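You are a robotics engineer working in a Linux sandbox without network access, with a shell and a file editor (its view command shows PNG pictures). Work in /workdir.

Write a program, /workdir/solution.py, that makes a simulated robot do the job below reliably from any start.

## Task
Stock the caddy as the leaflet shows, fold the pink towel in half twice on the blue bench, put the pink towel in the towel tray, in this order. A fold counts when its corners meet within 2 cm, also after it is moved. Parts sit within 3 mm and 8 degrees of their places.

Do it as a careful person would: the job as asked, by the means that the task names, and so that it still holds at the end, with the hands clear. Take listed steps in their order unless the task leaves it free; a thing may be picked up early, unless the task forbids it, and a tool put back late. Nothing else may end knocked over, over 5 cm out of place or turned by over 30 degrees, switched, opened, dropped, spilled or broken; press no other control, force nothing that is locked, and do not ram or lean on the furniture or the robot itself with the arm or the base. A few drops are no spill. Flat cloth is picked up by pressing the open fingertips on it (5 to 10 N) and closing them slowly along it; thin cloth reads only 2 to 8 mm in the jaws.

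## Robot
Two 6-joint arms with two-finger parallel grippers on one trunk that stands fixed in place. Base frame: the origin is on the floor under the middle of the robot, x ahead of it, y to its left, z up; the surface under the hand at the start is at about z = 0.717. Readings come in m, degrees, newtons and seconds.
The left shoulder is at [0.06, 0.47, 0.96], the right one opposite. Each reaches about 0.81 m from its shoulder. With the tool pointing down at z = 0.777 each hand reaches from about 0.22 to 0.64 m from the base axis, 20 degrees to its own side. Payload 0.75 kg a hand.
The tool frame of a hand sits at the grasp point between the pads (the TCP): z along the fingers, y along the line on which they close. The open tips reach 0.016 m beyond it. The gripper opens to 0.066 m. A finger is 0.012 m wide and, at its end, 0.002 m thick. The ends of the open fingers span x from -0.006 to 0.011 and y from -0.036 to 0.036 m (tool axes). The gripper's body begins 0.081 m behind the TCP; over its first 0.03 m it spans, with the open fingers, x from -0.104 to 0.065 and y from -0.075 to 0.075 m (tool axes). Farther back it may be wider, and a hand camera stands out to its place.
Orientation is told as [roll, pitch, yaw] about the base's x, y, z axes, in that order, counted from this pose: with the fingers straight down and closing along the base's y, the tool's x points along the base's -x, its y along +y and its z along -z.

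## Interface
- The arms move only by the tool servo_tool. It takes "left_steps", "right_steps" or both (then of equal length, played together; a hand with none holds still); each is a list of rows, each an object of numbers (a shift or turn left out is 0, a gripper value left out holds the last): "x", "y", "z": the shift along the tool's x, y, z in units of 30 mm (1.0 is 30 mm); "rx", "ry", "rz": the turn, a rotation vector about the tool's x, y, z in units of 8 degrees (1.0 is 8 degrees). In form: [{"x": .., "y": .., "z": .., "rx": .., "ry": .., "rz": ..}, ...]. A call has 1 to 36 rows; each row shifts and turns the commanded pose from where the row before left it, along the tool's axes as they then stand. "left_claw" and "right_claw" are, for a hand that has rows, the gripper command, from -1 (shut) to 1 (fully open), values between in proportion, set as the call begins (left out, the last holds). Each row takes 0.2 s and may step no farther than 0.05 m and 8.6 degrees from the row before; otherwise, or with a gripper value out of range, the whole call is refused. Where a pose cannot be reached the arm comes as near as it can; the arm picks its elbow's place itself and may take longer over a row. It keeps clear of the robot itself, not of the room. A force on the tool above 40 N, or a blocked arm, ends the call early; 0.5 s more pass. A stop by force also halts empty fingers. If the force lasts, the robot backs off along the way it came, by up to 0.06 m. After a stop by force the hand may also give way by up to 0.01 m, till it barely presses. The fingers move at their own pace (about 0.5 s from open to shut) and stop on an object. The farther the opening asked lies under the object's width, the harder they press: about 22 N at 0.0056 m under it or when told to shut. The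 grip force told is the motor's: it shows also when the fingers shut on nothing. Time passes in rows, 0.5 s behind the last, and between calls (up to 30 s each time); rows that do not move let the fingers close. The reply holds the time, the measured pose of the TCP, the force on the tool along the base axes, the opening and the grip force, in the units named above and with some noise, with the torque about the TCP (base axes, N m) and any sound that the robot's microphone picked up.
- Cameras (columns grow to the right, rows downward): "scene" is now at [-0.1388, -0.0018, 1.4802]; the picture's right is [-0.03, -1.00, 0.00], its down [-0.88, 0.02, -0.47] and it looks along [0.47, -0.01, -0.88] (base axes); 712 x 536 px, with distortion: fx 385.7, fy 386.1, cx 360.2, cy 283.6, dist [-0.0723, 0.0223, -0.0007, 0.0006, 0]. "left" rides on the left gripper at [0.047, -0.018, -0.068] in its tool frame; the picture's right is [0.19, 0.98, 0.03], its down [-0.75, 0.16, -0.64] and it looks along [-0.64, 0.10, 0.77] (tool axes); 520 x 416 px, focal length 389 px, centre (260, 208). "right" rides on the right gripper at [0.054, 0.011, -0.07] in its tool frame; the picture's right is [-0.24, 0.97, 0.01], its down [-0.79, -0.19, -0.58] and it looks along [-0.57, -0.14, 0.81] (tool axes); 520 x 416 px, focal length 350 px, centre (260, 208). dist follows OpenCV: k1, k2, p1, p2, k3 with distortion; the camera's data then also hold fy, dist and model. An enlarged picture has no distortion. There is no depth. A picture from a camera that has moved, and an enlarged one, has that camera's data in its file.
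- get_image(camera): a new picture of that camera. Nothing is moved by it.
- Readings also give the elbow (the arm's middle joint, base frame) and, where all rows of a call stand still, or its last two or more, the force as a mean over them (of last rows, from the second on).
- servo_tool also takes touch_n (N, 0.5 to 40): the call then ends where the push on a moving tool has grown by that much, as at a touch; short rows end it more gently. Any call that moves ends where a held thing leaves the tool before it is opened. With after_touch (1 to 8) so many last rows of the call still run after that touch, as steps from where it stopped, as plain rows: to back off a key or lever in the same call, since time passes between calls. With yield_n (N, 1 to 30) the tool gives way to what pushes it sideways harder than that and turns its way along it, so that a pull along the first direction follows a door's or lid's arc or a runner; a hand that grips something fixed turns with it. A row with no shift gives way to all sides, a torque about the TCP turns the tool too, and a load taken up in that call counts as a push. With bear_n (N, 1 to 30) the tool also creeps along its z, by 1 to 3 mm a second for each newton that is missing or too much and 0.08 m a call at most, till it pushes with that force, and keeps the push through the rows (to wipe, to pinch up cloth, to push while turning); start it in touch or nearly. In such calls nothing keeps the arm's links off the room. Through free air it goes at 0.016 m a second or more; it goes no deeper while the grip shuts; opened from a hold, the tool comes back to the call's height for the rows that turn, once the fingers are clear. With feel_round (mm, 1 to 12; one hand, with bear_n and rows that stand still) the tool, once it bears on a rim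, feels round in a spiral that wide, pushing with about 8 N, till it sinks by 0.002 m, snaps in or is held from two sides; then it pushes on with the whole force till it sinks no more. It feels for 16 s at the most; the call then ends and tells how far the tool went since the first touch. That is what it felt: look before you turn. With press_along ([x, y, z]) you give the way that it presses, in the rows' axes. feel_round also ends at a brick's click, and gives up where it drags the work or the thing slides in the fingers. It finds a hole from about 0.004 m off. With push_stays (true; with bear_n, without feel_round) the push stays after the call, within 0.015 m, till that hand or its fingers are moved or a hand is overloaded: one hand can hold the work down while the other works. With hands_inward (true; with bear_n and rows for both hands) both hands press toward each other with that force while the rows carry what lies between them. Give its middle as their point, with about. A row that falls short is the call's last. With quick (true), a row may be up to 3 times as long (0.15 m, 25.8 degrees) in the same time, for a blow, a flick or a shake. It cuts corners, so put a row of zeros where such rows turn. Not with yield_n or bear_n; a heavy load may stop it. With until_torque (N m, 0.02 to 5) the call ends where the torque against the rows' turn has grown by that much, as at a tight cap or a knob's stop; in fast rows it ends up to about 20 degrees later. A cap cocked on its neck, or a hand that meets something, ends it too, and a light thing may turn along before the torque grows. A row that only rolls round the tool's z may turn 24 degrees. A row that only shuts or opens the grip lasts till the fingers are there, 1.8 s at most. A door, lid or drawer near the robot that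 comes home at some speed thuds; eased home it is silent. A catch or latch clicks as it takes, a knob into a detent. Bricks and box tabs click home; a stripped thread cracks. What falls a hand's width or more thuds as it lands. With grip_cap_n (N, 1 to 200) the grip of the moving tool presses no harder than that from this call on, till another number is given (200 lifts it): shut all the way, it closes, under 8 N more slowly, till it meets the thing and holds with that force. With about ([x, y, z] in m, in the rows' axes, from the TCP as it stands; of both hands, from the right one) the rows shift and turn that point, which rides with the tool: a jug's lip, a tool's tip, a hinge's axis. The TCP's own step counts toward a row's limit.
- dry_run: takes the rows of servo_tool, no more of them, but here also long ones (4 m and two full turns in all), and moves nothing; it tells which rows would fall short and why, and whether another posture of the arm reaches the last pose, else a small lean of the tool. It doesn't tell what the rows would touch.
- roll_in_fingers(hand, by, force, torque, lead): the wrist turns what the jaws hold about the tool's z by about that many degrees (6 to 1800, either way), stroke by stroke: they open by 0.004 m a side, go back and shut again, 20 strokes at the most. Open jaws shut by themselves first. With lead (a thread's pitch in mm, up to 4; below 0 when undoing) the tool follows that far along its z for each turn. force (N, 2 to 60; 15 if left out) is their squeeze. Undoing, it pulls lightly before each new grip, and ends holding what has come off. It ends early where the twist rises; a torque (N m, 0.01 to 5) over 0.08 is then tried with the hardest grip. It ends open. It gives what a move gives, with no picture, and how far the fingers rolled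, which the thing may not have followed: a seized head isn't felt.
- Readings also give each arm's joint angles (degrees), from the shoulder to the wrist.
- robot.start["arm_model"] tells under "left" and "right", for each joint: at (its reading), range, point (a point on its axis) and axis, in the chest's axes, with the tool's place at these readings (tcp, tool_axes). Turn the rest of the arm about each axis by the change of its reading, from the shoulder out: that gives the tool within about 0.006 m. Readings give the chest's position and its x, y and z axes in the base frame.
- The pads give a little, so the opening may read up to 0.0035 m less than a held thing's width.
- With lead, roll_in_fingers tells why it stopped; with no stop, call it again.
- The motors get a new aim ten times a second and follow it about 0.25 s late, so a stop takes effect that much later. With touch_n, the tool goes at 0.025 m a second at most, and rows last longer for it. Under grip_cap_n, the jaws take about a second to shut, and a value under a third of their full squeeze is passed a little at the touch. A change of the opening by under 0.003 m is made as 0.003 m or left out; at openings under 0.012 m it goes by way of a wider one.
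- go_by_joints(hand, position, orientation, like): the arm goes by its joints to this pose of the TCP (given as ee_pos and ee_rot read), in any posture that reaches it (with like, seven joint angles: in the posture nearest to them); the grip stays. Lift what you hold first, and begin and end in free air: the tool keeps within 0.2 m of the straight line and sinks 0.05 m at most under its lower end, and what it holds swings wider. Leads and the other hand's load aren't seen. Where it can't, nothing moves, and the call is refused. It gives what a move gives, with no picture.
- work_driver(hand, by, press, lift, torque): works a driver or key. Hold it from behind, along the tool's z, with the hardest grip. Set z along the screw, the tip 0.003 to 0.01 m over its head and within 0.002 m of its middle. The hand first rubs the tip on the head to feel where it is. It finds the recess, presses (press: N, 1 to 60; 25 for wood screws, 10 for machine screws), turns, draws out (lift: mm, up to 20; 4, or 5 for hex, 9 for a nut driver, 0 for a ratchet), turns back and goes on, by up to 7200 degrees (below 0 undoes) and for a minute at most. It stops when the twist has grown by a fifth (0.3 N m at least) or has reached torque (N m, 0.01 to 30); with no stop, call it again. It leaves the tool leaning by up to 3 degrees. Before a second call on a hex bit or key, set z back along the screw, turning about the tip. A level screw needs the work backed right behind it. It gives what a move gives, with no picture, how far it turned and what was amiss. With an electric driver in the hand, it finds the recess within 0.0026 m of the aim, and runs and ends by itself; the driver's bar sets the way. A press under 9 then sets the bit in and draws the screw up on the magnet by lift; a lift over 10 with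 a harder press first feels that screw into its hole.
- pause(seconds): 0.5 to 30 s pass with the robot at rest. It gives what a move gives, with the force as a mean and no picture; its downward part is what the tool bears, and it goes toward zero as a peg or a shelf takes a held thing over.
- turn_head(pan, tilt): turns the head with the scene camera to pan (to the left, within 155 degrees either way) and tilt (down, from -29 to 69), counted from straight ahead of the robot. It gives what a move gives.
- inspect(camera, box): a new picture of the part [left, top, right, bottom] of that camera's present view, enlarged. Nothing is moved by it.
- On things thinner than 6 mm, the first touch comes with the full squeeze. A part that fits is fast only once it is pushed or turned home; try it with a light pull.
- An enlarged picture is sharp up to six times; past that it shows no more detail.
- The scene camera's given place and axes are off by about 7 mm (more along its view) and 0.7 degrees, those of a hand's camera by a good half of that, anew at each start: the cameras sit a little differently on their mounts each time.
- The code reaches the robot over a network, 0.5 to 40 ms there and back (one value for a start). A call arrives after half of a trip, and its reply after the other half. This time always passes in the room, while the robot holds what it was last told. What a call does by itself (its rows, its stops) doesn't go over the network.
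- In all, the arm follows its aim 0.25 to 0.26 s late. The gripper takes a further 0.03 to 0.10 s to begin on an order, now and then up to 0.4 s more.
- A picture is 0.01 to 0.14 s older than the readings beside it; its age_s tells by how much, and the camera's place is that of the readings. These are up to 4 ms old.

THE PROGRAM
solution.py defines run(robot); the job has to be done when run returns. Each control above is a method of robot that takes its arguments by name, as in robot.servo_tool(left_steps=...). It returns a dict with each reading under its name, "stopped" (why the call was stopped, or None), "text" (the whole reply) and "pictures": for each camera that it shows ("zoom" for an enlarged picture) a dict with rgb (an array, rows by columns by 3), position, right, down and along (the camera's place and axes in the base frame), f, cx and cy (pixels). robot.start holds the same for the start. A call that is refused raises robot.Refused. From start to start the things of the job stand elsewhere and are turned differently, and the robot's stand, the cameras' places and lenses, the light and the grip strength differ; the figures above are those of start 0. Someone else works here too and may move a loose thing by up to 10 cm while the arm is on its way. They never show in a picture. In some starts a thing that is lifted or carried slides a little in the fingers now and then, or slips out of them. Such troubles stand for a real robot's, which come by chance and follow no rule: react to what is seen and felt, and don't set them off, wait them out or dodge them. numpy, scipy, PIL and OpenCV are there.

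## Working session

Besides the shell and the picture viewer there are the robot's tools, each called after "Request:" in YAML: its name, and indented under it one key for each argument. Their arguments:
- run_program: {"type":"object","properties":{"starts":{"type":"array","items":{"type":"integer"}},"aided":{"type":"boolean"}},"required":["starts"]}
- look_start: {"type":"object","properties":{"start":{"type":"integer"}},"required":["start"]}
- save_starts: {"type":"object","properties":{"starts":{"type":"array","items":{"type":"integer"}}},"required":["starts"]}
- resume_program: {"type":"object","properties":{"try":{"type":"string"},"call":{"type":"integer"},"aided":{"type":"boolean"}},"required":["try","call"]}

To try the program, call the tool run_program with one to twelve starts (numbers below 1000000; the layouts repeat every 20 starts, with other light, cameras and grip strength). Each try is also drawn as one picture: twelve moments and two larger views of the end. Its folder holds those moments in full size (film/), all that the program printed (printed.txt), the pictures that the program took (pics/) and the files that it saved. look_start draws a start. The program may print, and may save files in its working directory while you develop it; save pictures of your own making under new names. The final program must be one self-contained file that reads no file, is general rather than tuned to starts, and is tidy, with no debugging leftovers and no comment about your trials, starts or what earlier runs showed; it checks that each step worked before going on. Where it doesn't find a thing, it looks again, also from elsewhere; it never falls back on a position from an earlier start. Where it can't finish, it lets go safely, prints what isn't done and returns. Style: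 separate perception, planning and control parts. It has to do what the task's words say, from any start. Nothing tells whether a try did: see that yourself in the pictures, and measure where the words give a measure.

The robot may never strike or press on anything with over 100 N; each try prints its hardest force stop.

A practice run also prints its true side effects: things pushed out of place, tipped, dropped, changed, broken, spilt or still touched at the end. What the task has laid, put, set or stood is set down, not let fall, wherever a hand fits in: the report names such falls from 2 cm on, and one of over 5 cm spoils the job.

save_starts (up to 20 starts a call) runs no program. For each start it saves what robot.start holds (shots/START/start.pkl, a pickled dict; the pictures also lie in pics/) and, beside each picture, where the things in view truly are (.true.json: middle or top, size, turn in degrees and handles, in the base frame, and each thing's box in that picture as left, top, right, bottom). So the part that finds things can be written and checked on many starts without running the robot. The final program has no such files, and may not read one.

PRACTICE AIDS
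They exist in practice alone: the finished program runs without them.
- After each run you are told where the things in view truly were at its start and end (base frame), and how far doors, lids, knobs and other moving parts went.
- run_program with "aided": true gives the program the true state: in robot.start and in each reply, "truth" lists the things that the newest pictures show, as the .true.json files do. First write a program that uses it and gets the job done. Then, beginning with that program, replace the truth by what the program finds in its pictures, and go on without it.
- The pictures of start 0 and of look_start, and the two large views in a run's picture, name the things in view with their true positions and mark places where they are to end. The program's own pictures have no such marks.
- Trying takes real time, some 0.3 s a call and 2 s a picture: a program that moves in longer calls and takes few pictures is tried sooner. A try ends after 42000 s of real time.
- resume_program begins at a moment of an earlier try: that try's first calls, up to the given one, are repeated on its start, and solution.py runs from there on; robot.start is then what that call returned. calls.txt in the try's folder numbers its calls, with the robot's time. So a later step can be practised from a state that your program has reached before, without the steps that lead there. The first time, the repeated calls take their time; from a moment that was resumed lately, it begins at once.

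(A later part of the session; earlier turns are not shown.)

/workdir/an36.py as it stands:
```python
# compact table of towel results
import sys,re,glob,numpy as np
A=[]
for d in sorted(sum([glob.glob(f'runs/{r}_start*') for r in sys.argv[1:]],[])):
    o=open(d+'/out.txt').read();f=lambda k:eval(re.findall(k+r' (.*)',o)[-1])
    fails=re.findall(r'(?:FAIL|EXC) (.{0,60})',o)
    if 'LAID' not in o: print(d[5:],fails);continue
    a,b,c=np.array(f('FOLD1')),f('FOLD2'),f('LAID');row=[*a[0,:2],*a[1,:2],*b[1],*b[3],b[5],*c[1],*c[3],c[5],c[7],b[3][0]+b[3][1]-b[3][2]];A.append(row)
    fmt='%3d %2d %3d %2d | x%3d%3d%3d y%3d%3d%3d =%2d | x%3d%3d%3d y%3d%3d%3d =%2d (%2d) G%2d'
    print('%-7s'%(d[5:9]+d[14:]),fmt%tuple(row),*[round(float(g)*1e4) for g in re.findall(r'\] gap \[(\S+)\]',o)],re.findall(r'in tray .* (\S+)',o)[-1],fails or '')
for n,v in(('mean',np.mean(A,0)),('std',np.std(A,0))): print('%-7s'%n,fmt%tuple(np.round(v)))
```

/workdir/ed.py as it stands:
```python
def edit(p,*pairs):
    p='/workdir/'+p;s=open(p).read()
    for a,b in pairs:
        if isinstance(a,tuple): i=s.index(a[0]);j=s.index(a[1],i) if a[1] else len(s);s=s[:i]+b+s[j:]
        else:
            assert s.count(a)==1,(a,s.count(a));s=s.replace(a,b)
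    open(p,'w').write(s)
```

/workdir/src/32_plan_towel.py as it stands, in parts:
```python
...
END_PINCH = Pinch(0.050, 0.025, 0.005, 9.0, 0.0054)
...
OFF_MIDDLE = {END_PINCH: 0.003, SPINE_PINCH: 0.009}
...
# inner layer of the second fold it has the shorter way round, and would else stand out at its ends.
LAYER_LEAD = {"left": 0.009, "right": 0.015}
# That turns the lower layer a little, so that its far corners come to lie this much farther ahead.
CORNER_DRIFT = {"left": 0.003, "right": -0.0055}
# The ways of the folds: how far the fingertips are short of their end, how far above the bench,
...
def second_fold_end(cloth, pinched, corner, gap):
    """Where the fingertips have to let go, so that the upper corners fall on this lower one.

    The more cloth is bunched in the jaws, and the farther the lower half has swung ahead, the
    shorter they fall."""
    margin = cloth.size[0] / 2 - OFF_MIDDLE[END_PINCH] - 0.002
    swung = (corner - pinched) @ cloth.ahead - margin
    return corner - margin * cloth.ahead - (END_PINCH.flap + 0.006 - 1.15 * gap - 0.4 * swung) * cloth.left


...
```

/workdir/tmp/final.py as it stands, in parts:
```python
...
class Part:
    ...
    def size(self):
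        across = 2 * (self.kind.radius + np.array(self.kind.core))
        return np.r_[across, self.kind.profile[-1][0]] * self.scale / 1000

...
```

```bash
cd /workdir && cat src/52_folding.py && cat ex12.py && cat run_main.py
```

```text
# Looks at the open towel: the target beside its middle, then distance, yaw, lean and roll.
LEFT_TOWEL_LOOKS = ((0, 0, 0.42, -75, 10, 0), (-0.1, 0.1, 0.30, -10, -20, 0),
                    (0.15, 0.15, 0.30, -30, 15, 0), (-0.1, -0.1, 0.35, -60, 15, 0))
RIGHT_TOWEL_LOOKS = ((0, 0, 0.40, 10, -15, 0), (-0.1, -0.15, 0.28, -30, -20, 0),
                     (-0.15, -0.05, 0.28, 70, -10, 0), (0.15, -0.15, 0.26, 30, 20, 0),
                     (0.1, 0.1, 0.42, 45, 20, -15), (-0.15, 0.15, 0.30, 70, 20, 0),
                     (0, 0, 0.36, 100, 5, 15), (-0.05, -0.1, 0.33, 35, -30, -10))
FULL_GRIP = 200
MOST_TOWEL_SETBACKS = 6


class Folding:
    """Folds the towel, first away from the robot with both hands, then to the left with the right
    hand, which also draws it into the tray."""

    def __init__(self, rig, bench, parts):
        self.rig, self.left, self.right = rig, rig.left, rig.right
        self.bench, self.parts = bench, parts
        self.cloth = self.tray = None
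        self.nudged = False

    def run(self):
        self.measure()
        setbacks = 0
        while step := self.next_step():
            try:
                step()
                if self.next_step() == step:
                    raise Failure("the towel did not follow the hand")
            except Failure as failure:
                note("FAIL", failure)
                self.let_go()
                setbacks += 1
                if setbacks > MOST_TOWEL_SETBACKS:
                    raise
                self.find_cloth(2)
                self.find_tray()

    def next_step(self):
        """What is to be done with the towel as it was last seen; None if it lies folded in the tray."""
        layers = layers_of(self.cloth)
        if layers is None:
            raise Failure("the towel lies crumpled")
        if layers == 4 and self.tray.distance_to(self.cloth.points).max() < 0.008:
            return None
        if layers == 1 and not self.nudged and room_beside(self.cloth, self.tray) < LEAST_ROOM:
            return self.make_room
        return {1: self.fold_away, 2: self.fold_left, 4: self.put_in_tray}[layers]

    def undone(self):
        folded = self.cloth is not None and layers_of(self.cloth) == 4
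        return "the towel is not " + ("" if folded else "folded and not ") + "in the tray"

    def let_go(self):
        """Lays down what the hands still hold, and takes them out of the way."""
        low = {arm: [shifted(arm.where(), UP * min(self.bench + 0.03 - apply(arm.where(), TIP)[2], 0.0))]
               for arm in (self.left, self.right) if arm.opening() < 0.06}
        if low:
            self.rig.move(low, 0.06)
            self.rig.grip(low, 0.04, rest=3)
            self.rig.move({arm: [shifted(T, UP * 0.1)] for arm, [T] in low.items()}, 0.07, opening=FULL_OPENING)
        self.left.move(parking_pose(self.left.body))

    def look_at(self, arm, target, *how):
        view = look_at(arm, target, *how, self.bench + 0.13)
        view.clear = view.beside(self.parts)
        return view

    def survey(self, arm, likeness, near, above):
        """The whole outline of the towel or the tray, from as many looks as that takes."""
        target, views, outline = at_height(near, self.bench + above), [], None
        elsewhere = target + 0.16 * circle(5)
        for count in range(7):
            outward = np.degrees(bearing(target - arm.body.chain.shoulder))
            views.append(self.look_at(arm, target, 0.36, outward + (-35, 30, 0)[count % 3], -22, 0))
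            outline = Chart(views, target[2]).outline(likeness)
            if outline is None:
                target = elsewhere[count % 5]
            elif len(outline.unseen) > 10:
                target = outline.unseen[len(outline.unseen) // 2]
            elif count:
                break
            else:
                target = outline.middle
        if outline is None:
            raise Failure("the towel or its tray was not found")
        note("survey", len(views), mm(outline.middle), mm(outline.size), np.degrees(outline.yaw), outline.fullness)
        return outline

    def find_cloth(self, layers):
        self.cloth = self.survey(self.right, pinkness, self.cloth.middle, 0.003 * layers)

    def find_tray(self):
        near = self.tray.middle if self.tray else self.cloth.middle - 0.32 * self.cloth.left
        self.tray = self.survey(self.right, tealness, near, TRAY_RIM)

    def measure(self):
        """Finds the towel with the left arm, and calibrates the right arm on its corners."""
        left, right, level = self.left, self.right, self.bench + 0.003
        between_arms = (left.body.chain.shoulder + right.body.chain.shoulder) / 2 + [0.4, 0.05, 0]
        for aside in (0.0, 0.025, -0.025):
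            cloth = self.survey(left, pinkness, between_arms, 0.003)
            theirs = [self.look_at(left, apply(cloth.frame, [x, y + aside, 0]), *how)
                      for x, y, *how in LEFT_TOWEL_LOOKS]
            left.move(parking_pose(left.body))
            colours = bench_colour(theirs[0]), bench_colour(self.look_at(right, cloth.middle, 0.4, 40, -5, 0))
            if all(colour is not None for colour in colours):
                right.balance = right.balance * colours[0] / colours[1]
            views = [self.look_at(right, apply(cloth.frame, [x, y + aside, 0]), *how)
                     for x, y, *how in RIGHT_TOWEL_LOOKS]
            if calibrate_on_towel(right.body, views, theirs, cloth):
                self.cloth = Chart(views, level).outline(pinkness)
                KEEP.update(left=left.body.errors, right=right.body.errors, right_balance=right.balance, bench=self.bench)
                return self.find_tray()
        raise Failure("the towel could not be measured")

    def make_room(self):
        """Takes the tray by its right wall and slides it a little away from the towel."""
        arm, tray = self.right, self.tray
        wall = at_height(tray.middle, self.bench + 0.010) - (tray.size[1] / 2 - 0.004) * tray.left
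        hand = reaching(arm.body, tips_at(wall, tray.yaw))
        aside = nudge_clear_of(self.cloth, tray) @ hand
        arm.move(shifted(hand, UP * 0.08), opening=0.04)
        if not arm.lower(hand, (0.03, 0.012, 0.0)):
            raise Failure("the fingers met the tray's rim")
        arm.grip(0.0, rest=5, grip_cap_n=FULL_GRIP)
        note("wall gap", arm.opening(), mm(aside[:3, 3] - hand[:3, 3]), np.degrees(yaw_of(aside) - yaw_of(hand)), mm(room_beside(self.cloth, tray)))
        if arm.opening() < 0.001:
            raise Failure("the tray is not in the hand")
        self.nudged = True
        arm.move(*(between(hand, aside, share) for share in np.linspace(0.1, 1, 10)), speed=0.03, free=False)
        arm.grip(0.04, rest=3)
        arm.move(shifted(aside, UP * 0.08), speed=0.08)
        arm.grip(FULL_OPENING)
        self.find_tray()
        self.find_cloth(1)
        note("room gap", mm(room_beside(self.cloth, self.tray)))

    def check_hold(self, arms, least_gap=CORNER_PINCH.least_gap):
        if any(arm.opening() < least_gap for arm in arms):
            raise Failure("the towel is not in the hand")

    def pinch(self, hands, pinch, inward=np.zeros(3)):
        """Presses the open fingertips on the cloth at these poses, and shuts them slowly along it."""
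        def lifted(height):
            return {arm: [shifted(hand, UP * height)] for arm, hand in hands.items()}

        for height, speed in ((0.05, 0.12), (0.02, 0.06), (0.007, 0.03)):
            self.rig.move(lifted(height), speed, opening=pinch.opening, grip_cap_n=FULL_GRIP)
        self.rig.move(lifted(0.0), 0.03, rest=2, pushes=dict.fromkeys(hands, pinch.press))
        for _ in range(2):
            lacking = {arm: np.clip(pinch.press - arm.read("force")[2], 0.0, 4.0) for arm in hands}
            note("press", [(arm.read("force")[2], mm(apply(arm.where(), TIP) - apply(hands[arm], TIP))) for arm in hands])
            if max(lacking.values()) < 1.0:
                break
            self.rig.play({arm: [arm.harder(lacking[arm])] * 3 for arm in hands}, None)
        step = pinch.opening / 16 * inward
        for share in (0.75, 0.5, 0.25, 0.0):
            self.rig.play({arm: [shifted(arm.command, n * step * (share > 0)) for n in (1, 2)] for arm in hands},
                          share * pinch.opening)
        note("closed", [(arm.read("force")[2], mm(apply(arm.where(), TIP) - apply(hands[arm], TIP))) for arm in hands])
        hands = {arm: shifted(hand, 6 * step) for arm, hand in hands.items()}
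        self.rig.move(lifted(0.015), 0.03, rest=2, opening=0.0)
        note("gap", [arm.opening() for arm in hands])
        self.check_hold(hands, pinch.least_gap)

    def carry(self, stops, speed=0.06, rest=1):
        """Takes the held cloth through the stops, one at a time."""
        for poses in zip(*stops.values()):
            for _ in range(2):
                whole = self.rig.move({arm: [T] for arm, T in zip(stops, poses)}, speed, rest)
                self.check_hold(stops)
                if whole:
                    break

    def edge_in(self, view, layers, expected, way, band=0.012):
        """Where a view shows the towel's edge that faces this way near this point, or None."""
        expected = at_height(expected, self.bench + CLOTH_THICKNESS * layers)
        outline = Chart([view], expected[2]).outline(pinkness, expected)
        edge = outline.edge(expected, way, band) if outline else None
        return at_height(edge, self.bench) if outline and outline.shows(edge) else None

    def confirm_edge(self, view, layers, expected, way, band=0.012):
        edge = self.edge_in(view, layers, expected, way, band)
        if edge is None or flat_distance(edge, expected) > 0.018:
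            raise Failure("the towel is not where it was")
        return edge

    def far_corner_offset(self, arm, expected, outward):
        """How far ahead of this point, and to its left, the corner lies that trails on the bench.

        The second is None where the hanging cloth hides it."""
        view, ahead = arm.look(), self.cloth.ahead
        edges = [(self.edge_in(view, 1, expected - along * outward, ahead), along)
                 for along in (0.025, 0.05, 0.075, 0.1)]
        beyond = np.median([0.0] + [(edge - expected) @ ahead - 0.07 * along
                                    for edge, along in edges if edge is not None])
        side = self.edge_in(view, 1, expected + (beyond - 0.012) * ahead, outward, 0.006)
        if side is None or abs((side - expected) @ outward) > 0.025:
            return beyond, None
        return beyond, (side - expected) @ self.cloth.left + 0.001

    def fold_away(self):
        cloth, pinch = self.cloth, CORNER_PINCH
        ahead, sides = cloth.ahead, {self.left: 1, self.right: -1}
        yaws = {arm: cloth.yaw - side * np.pi / 2 for arm, side in sides.items()}
        corners = dict(zip(sides, cloth.corners))
        over = {arm: corners[arm] + 0.015 * ahead + 0.05 * side * cloth.left for arm, side in sides.items()}
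        self.rig.move({arm: [tips_at(over[arm] + UP * 0.13, yaws[arm])] for arm in sides},
                      rest=4, opening=FULL_OPENING)
        points = {}
        for arm, side in sides.items():
            view, outward = arm.look(), side * cloth.left
            front = self.confirm_edge(view, 1, corners[arm] - 0.025 * outward, -ahead)
            corner = self.confirm_edge(view, 1, front + 0.025 * (ahead + outward), outward) - 0.025 * ahead
            note("corner", mm(corner - corners[arm]), mm(corner - tc()[(1 - side) // 2]))
            points[arm] = corner + pinch.inset * ahead - CORNER_MARGIN * outward
        hands = {arm: tips_at(points[arm] + UP * pinch.height, yaws[arm]) for arm in sides}
        self.pinch(hands, pinch)
        aside = np.clip(ROOM_WANTED - room_beside(cloth, self.tray), 0.0, 0.03) * cloth.left
        lifts = aside + 0.05 * ahead + UP * 0.1, aside + 0.02 * ahead + UP * 0.21
        self.carry({arm: [shifted(hands[arm], lift) for lift in lifts] for arm in sides}, 0.08, 3)
        expected = {arm: points[arm] + aside + 0.121 * ahead + side * CORNER_MARGIN * cloth.left
                    for arm, side in sides.items()}
        offsets = {arm: self.far_corner_offset(arm, expected[arm], side * cloth.left)
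                   for arm, side in sides.items()}
        seen = [left for _, left in offsets.values() if left is not None] or [-0.003]
        ends = {}
        for arm, side in sides.items():
            beyond, left = offsets[arm]
            corner = expected[arm] + beyond * ahead + (seen[0] if left is None else left) * cloth.left
            note("far", mm(beyond), left, mm((corner - tc()[(5 + side) // 2]) @ cloth.frame[:3, :3]))
            ends[arm] = (corner + (CORNER_DRIFT[arm.side] - pinch.flap) * ahead
                         + (LAYER_LEAD[arm.side] - side * CORNER_MARGIN) * cloth.left)

        def way(*stations):
            return {arm: fold_way(arm.body, ends[arm], yaws[arm], ahead, stations) for arm in sides}

        self.carry(way(*FIRST_FOLD_WAY))
        self.rig.move(way(FIRST_FOLD_WAY[-1]), rest=4, opening=0.04)
        self.rig.move(way((0.0, 0.13)), 0.07, opening=FULL_OPENING)
        note("FOLD1", mm((tc()[[0, 1]] - tc()[[3, 2]]) @ cloth.frame[:3, :3]))
        self.left.move(parking_pose(self.left.body))
        self.find_cloth(2)

    def pinch_right_edge(self, pinch, layers):
        """Pinches the middle of the cloth's right edge; the point on the bench where that was."""
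        arm, cloth = self.right, self.cloth
        expected = at_height(cloth.edge(cloth.middle + OFF_MIDDLE[pinch] * cloth.ahead, -cloth.left), self.bench)
        arm.move(reaching(arm.body, tips_at(expected - 0.06 * cloth.ahead + UP * 0.11, cloth.yaw)),
                 rest=4, opening=FULL_OPENING)
        edge = self.confirm_edge(arm.look(), layers, expected, -cloth.left, 0.03)
        note("edge", mm((edge - expected) @ cloth.left), mm((edge - tc()[2]) @ cloth.frame[:3, :3]))
        point = edge + pinch.inset * cloth.left
        hand = tilted(tips_at(point + UP * pinch.height, cloth.yaw), EDGE_ROLL * cloth.ahead)
        gathered = 0.4 * pinch.opening * cloth.left
        hand = shifted(reaching(arm.body, shifted(hand, gathered), level=True), -gathered)
        self.pinch({arm: hand}, pinch, cloth.left)
        return point

    def trailing_corner(self, expected):
        """Where the left camera sees the far corner of the lifted strip's left end."""
        ahead, left = self.cloth.ahead, self.cloth.left
        for how in ((0.4, -70, 8, 0), (0.36, -55, 15, 0), (0.44, -85, 8, 0)):
            view = self.look_at(self.left, expected - 0.075 * ahead, *how)
            end = self.edge_in(view, 2, expected - 0.045 * ahead, left, 0.03)
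            side = None if end is None else self.edge_in(view, 2, end - 0.02 * left + 0.045 * ahead, ahead)
            if side is not None:
                return side + 0.02 * left
        return expected

    def fold_left(self):
        arm, cloth = self.right, self.cloth
        point = self.pinch_right_edge(END_PINCH, 2)
        self.carry({arm: fold_way(arm.body, point, cloth.yaw, cloth.left, ((-0.04, 0.105), (0.0, 0.185)))},
                   0.08, 3)
        far = self.trailing_corner(point + 0.145 * cloth.left + 0.075 * cloth.ahead)
        note("end", mm((far - tc()[[0, 3]]) @ cloth.left), mm((far - tc()[[0, 3]]) @ cloth.ahead), mm((tc()[3] - point) @ cloth.frame[:3, :3]))
        end = second_fold_end(cloth, point, far, arm.opening())

        def way(*stations):
            return fold_way(arm.body, end, cloth.yaw, cloth.left, stations)

        self.carry({arm: way(*SECOND_FOLD_WAY)})
        # The finger behind the gathered end stays in its place, so that the end can only fall forward.
        half, whole, *away = way((-0.0145, 0.028), (-0.029, 0.028), (-0.06, 0.036), (-0.07, 0.12))
        for hand, opening in ((half, 0.037), (whole, FULL_OPENING)):
            arm.move(opened(hand, opening), speed=0.04, rest=0, opening=opening)
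        arm.move(*(opened(hand, FULL_OPENING) for hand in away), speed=0.05)
        note("FOLD2", gap4(cloth.ahead))
        self.left.move(parking_pose(self.left.body))
        self.find_cloth(4)

    def put_in_tray(self):
        arm = self.right
        self.find_tray()
        point = self.pinch_right_edge(SPINE_PINCH, 3)
        stops = way_into_tray(arm.body, point, self.cloth, self.tray, self.bench + TRAY_FLOOR)
        self.carry({arm: stops}, 0.05)
        arm.grip(0.05, rest=4)
        arm.move(reaching(arm.body, shifted(stops[-1], UP * 0.1)), speed=0.06, opening=FULL_OPENING)
        note("LAID", gap4(heading(yaw_of(stops[-1]))))
        self.cloth = self.survey(arm, pinkness, self.tray.middle, 0.016)
        note("in tray", mm(apply(inverse(pose(self.tray.middle, turn(UP * yaw_of(stops[-1])))), self.cloth.middle)), mm(self.tray.distance_to(self.cloth.points).max()))

def run(robot):
    rig=Rig(robot)
    rig.right.move(parking_pose(rig.right.body))
    S=Stocking(rig.left);S.measure()
    F=Folding(rig,S.caddy.board_height-BOARD_THICKNESS,S.parts());F.measure()
    KEEP['off']=at_height((F.cloth.corners-tc()).mean(0),0);F.measure=lambda:0
    F.run()


def run(robot):
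    rig = Rig(robot)
    job = stocking = Stocking(rig.left)
    try:
        rig.right.move(parking_pose(rig.right.body))
        stocking.run()
        job = Folding(rig, stocking.caddy.board_height - BOARD_THICKNESS, stocking.parts())
        job.run()
    except Failure as failure:
        print(f"Stopped because {failure}: {job.undone()}.")
    with suppress(Failure):
        rig.move({arm: [parking_pose(arm.body)] for arm in (rig.left, rig.right)}, opening=FULL_OPENING)
```

```bash
cd /workdir && python3 an36.py 066; python3 an36.py 065; python3 an36.py 064 2>/dev/null | tail -15; grep -n "def gap4" -A14 devhook.py; cat an47.py an48.py | head -80
```

```text
066_1001 -10  4  -3 16 | x -4-10 -5 y  2  3 -8 =11 | x -1 -7 -2 y -1 -3-16 =16 (25) G13 57 90 -23 
066_1004  -9  1  -2 21 | x -4-12-12 y  1  6 -3 =14 | x -3 -6 -5 y -2  1 -7 = 9 (19) G10 69 90 -19 
066_53   -9  6   0 23 | x -3-10 -8 y  6  3  1 =10 | x -2 -7 -4 y -1 -1  1 = 7 (18) G 8 59 96 -36 
066_54   -5  0  -5 14 | x  0-10 -5 y  0 13  0 =16 | x  1 -3  0 y -1  7 -6 =13 (18) G13 59 88 -32 
066_79   -6  5   0 22 | x  1 -8-12 y  4 14  6 =16 | x  3 -2 -6 y -4  2 -2 = 9 (18) G12 60 86 -26 
066_86   -3  9  -2 15 | x -1-14-12 y  9 24  6 =28 | x  0-11 -7 y  6 22  4 =25 (27) G27 102 86 -29 
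066_87   -4 -1 -11 21 | x -2-26-17 y -1 10 -6 =28 | x  0-23-15 y -7 14 -1 =31 (31) G15 66 83 -23 
066_89   -9  1  -4 18 | x -3-14 -7 y  0 15  6 =20 | x -1-12 -1 y -6  3 -6 =14 (18) G 9 70 112 -32 
066_90   -7  3  -2 21 | x  2-10 -7 y  2 14  8 =17 | x  1 -8 -4 y -5 12  5 =19 (20) G 8 73 100 -12 
066_95  -10  6   1 21 | x -1-16-14 y  6 15  0 =22 | x  4 -7 -6 y  2 11 -1 =14 (19) G21 56 84 -34 
mean     -7  3  -3 19 | x -2-13-10 y  3 12  1 =18 | x  0 -9 -5 y -2  7 -3 =16 (21) G14
std       2  3   3  3 | x  2  5  4 y  3  6  5 = 6 | x  2  6  4 y  4  7  6 = 7 ( 4) G 6
065_38   -4 15  -1 16 | x -5 -5 -3 y 11 14 -2 =16 | x -1  2  5 y  5  8 -7 =15 (19) G27 65 87 -21 
065_41   -2 13   5 12 | x -1 -8 -8 y  9 22 -3 =25 | x -1 -5 -1 y  3 14 -6 =20 (22) G34 89 86 -25 
065_46    1 14  -2 12 | x  0 15 12 y 11  1-10 =23 | x -2 17 18 y  4 -1-10 =25 (26) G22 129 91 -30 ['the polish tub is not in the hand']
065_50    0 14   0 16 | x  0-10 -5 y 12 17  4 =20 | x  5 -3  3 y  0  4-12 =17 (21) G25 62 87 -13 ['the mixing pot is not in the hand']
065_51    1 14   3 15 | x  2  0  1 y 13 12  2 =13 | x  6  8 10 y  1  0 -8 =13 (22) G23 73 91 -34 ['the mixing pot is not in the hand']
065_52    3 18   3 20 | x  4 -6 -9 y 16 14  3 =19 | x  5  0 -4 y 10 10  2 =12 (18) G27 70 88 -28 
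065_start55 ['the towel is not in the hand']
065_57   -3 15   1 15 | x -1  2  4 y 14 10  5 =14 | x -1  4 11 y  7  4 -9 =19 (23) G19 77 106 -24 
065_69   -3 12   2 13 | x -3-11 -6 y 11 20  4 =23 | x -5-10 -2 y  3  8 -7 =18 (20) G27 112 87 -35 ['the mixing pot is not in the hand']
065_82    2 13   2 15 | x  2 -3  1 y 13 10  0 =13 | x  5  3  6 y  7  8 -2 =10 (18) G23 67 90 -28 
065_85   -3 12   5 13 | x -3 -6 -7 y 11 11  4 =13 | x  2  2  3 y  7  5 -7 =14 (21) G18 122 88 -32 
065_93   -8 15   2 18 | x -7 -5 -3 y 14  9 -1 =16 | x  0  4  7 y 11  9 -6 =19 (23) G24 68 82 -22 
mean     -1 14   2 15 | x -1 -3 -2 y 12 13  1 =18 | x  1  2  5 y  5  6 -7 =17 (21) G24
std       3  2   2  2 | x  3  7  6 y  2  5  4 = 4 | x  3  7  6 y  3  4  4 = 4 ( 2) G 4
064_start113 ['the polish tub has swung round in the fingers']
40:def gap4(X):
41-    c=tc();d=(c[[0,1,2]]-c[3])@np.array([X,np.cross(UP,X),UP]).T
42-    return 'x',mm(d[:,0]),'y',mm(d[:,1]),'xy',mm(max(np.linalg.norm((a-b)[:2]) for a in c for b in c)),'3d',mm(max(np.linalg.norm(a-b) for a in c for b in c))
# features and targets for the second fold
import sys,re,glob,lib;from lib import *
lib.note=lambda *a:0
from multiprocessing import Pool
def one(d):
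    o=open(d+'/out.txt').read()
    if 'FOLD2' not in o: return
    num=lambda k:int(re.findall(r'\[(\d+) \S+\] '+k,o)[-1])
    c1,ce,cf=num('FOLD1'),num('end '),num('FOLD2')
    rig,V,caddy,L=load(d,after=c1);K=L['keep']
    def C0(c):
        for n,k,r in L['calls'][:c][::-1]:
            t=[t for t in r.get('truth') or [] if t['name']=='pink towel']
            if t: return np.array(t[0]['own_corners'])
    e=[eval(x) for x in re.findall(r'corner \[.*?\] (\[.*?\])',o)[-2:]]
    off=K.get('off',0)+np.mean(e,0)*[1,1,0]/1e3
    C=lambda c:C0(c)+off
    def H(c):
        rig.state=L['calls'][c-1][2];return rig.right.where()
    W=[v for v in V if c1<v.call<ce and v.side=='right']
    cloth=Chart(W[:-1],K['bench']+.006).outline(pinkness);R=cloth.frame[:3,:3]
    cp=[int(x) for x in re.findall(r'\[(\d+) \S+\] press',o) if c1<int(x)<ce][-1]
    tip=lambda c:apply(H(c),TIP)
    p=tip(cp);f=lambda X:((X-p)@R*1e3)
    en=[eval(x) for x in re.findall(r'\[.*?\]',re.findall(r'\] end (.*)',o)[-1])]
    lean=np.degrees(np.arccos(-H(cp)[2,2]));force=rig.right.read('force')[2]
    H(ce-1);gap=rig.right.opening()*1e3
    return dict(name=d[5:9]+d[14:],gap=gap,lean=lean,force=force,start=f(C(cp-3)),closed=f(C(cp+4)),tipc=f(tip(cp+4)),hang=f(C(ce)),tiph=f(tip(ce-1)),pre=f(C(ce+5)),tipe=f(tip(ce+5)),post=f(C(cf)),final=f(C(9999)),
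      corners=f(cloth.corners),size=cloth.size*1e3,margin=f(cloth.edge(p,cloth.ahead))[0],near=f(cloth.edge(p,-cloth.ahead))[0],edge=f(cloth.edge(p,-cloth.left))[1],
      edgef=f(cloth.edge(p+.055*cloth.ahead,-cloth.left))[1],farerr=np.array([en[1][1],en[0][0]]),yaw=np.degrees(cloth.yaw))
D=[x for x in map(one,sorted(sum([glob.glob(f'runs/{r}_start*') for r in sys.argv[1:]],[]))) if x]
pickle.dump(D,open('tmp/D.pkl','wb'));print(len(D))
import pickle,numpy as np,itertools
D=pickle.load(open('tmp/D.pkl','rb'));g=lambda k:np.array([d[k] for d in D])
rel=g('post')[:,3]-g('pre')[:,3]
top=g('post')[:,1:3].mean(1)-g('tipe')-(g('post')[:,3]-g('hang')[:,3])
F=dict(dbl=1.*(g('gap')>8),gap=g('gap'),lean=g('lean'),force=g('force'),margin=g('margin'),near=g('near'),edge=g('edge'),edgef=g('edgef'),width=g('size')[:,0],length=g('size')[:,1],yaw=g('yaw'),
 farx=g('hang')[:,0,0]-g('tiph')[:,0],fary=g('hang')[:,0,1]-g('tiph')[:,1],tipcx=g('tipc')[:,0],tipcy=g('tipc')[:,1],tipez=g('tipe')[:,2],
 tipex=g('tipe')[:,0],tipey=g('tipe')[:,1],
 Tstartx=g('start')[:,1:3,0].mean(1),Tstarty=g('start')[:,1:3,1].mean(1),Tlead=g('start')[:,1,1]-g('start')[:,2,1],
 Thangx=g('hang')[:,1:3,0].mean(1)-g('tiph')[:,0],Thangy=g('hang')[:,1:3,1].mean(1)-g('tiph')[:,1],Thangz=g('hang')[:,1:3,2].mean(1)-g('tiph')[:,2],
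 Tprex=g('pre')[:,1:3,0].mean(1)-g('tipe')[:,0],Tprey=g('pre')[:,1:3,1].mean(1)-g('tipe')[:,1])
T=dict(x=top[:,0],y=top[:,1],d=g('post')[:,1,1]-g('post')[:,2,1])
print('far err',g('farerr').mean(0).round(1),g('farerr').std(0).round(1))
print({k:(round(v.mean(),1),round(v.std(),1)) for k,v in T.items()})
for k,v in F.items(): print('%-8s %6.1f %4.1f '%(k,v.mean(),v.std()),*['%5.2f (%5.2f)'%(np.corrcoef(v,t)[0,1],np.polyfit(v,t,1)[0]) for t in T.values()])
for n,t in T.items():
    R=[]
    for m in(1,2,3):
        for ks in itertools.combinations([k for k in F if k[0]!='T'],m):
            X=np.c_[np.ones(len(t)),np.array([F[k]-F[k].mean() for k in ks]).T];Hm=X@np.linalg.pinv(X);r=(t-Hm@t)/(1-np.diag(Hm));R.append((round(r.std(),2),m,ks,(np.linalg.pinv(X)@t).round(2)))
    for m in(1,2,3): print(n,*min((r for r in R if r[1]==m),key=lambda r:r[0]))
```

```bash
cd /workdir && cat > /tmp/e.py <<'EOF'
from ed import edit
edit('src/32_plan_towel.py',
('LAYER_LEAD = {"left": 0.009, "right": 0.015}','LAYER_LEAD = {"left": 0.009, "right": 0.013}'),
('CORNER_DRIFT = {"left": 0.003, "right": -0.0055}','CORNER_DRIFT = {"left": 0.005, "right": -0.003}'),
('''    margin = cloth.size[0] / 2 - OFF_MIDDLE[END_PINCH] - 0.002
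    swung = (corner - pinched) @ cloth.ahead - margin
    return corner - margin * cloth.ahead - (END_PINCH.flap + 0.006 - 1.15 * gap - 0.4 * swung) * cloth.left
''','''    margin = cloth.size[0] / 2 - OFF_MIDDLE[END_PINCH] - 0.009
    swung = (corner - pinched) @ cloth.ahead - margin
    return corner - margin * cloth.ahead - (END_PINCH.flap + 0.011 - 1.15 * gap - 0.4 * swung) * cloth.left
'''))
EOF
PYTHONPATH=. python3 /tmp/e.py && ./build.sh ex12.py
```

```text
(no output)
```

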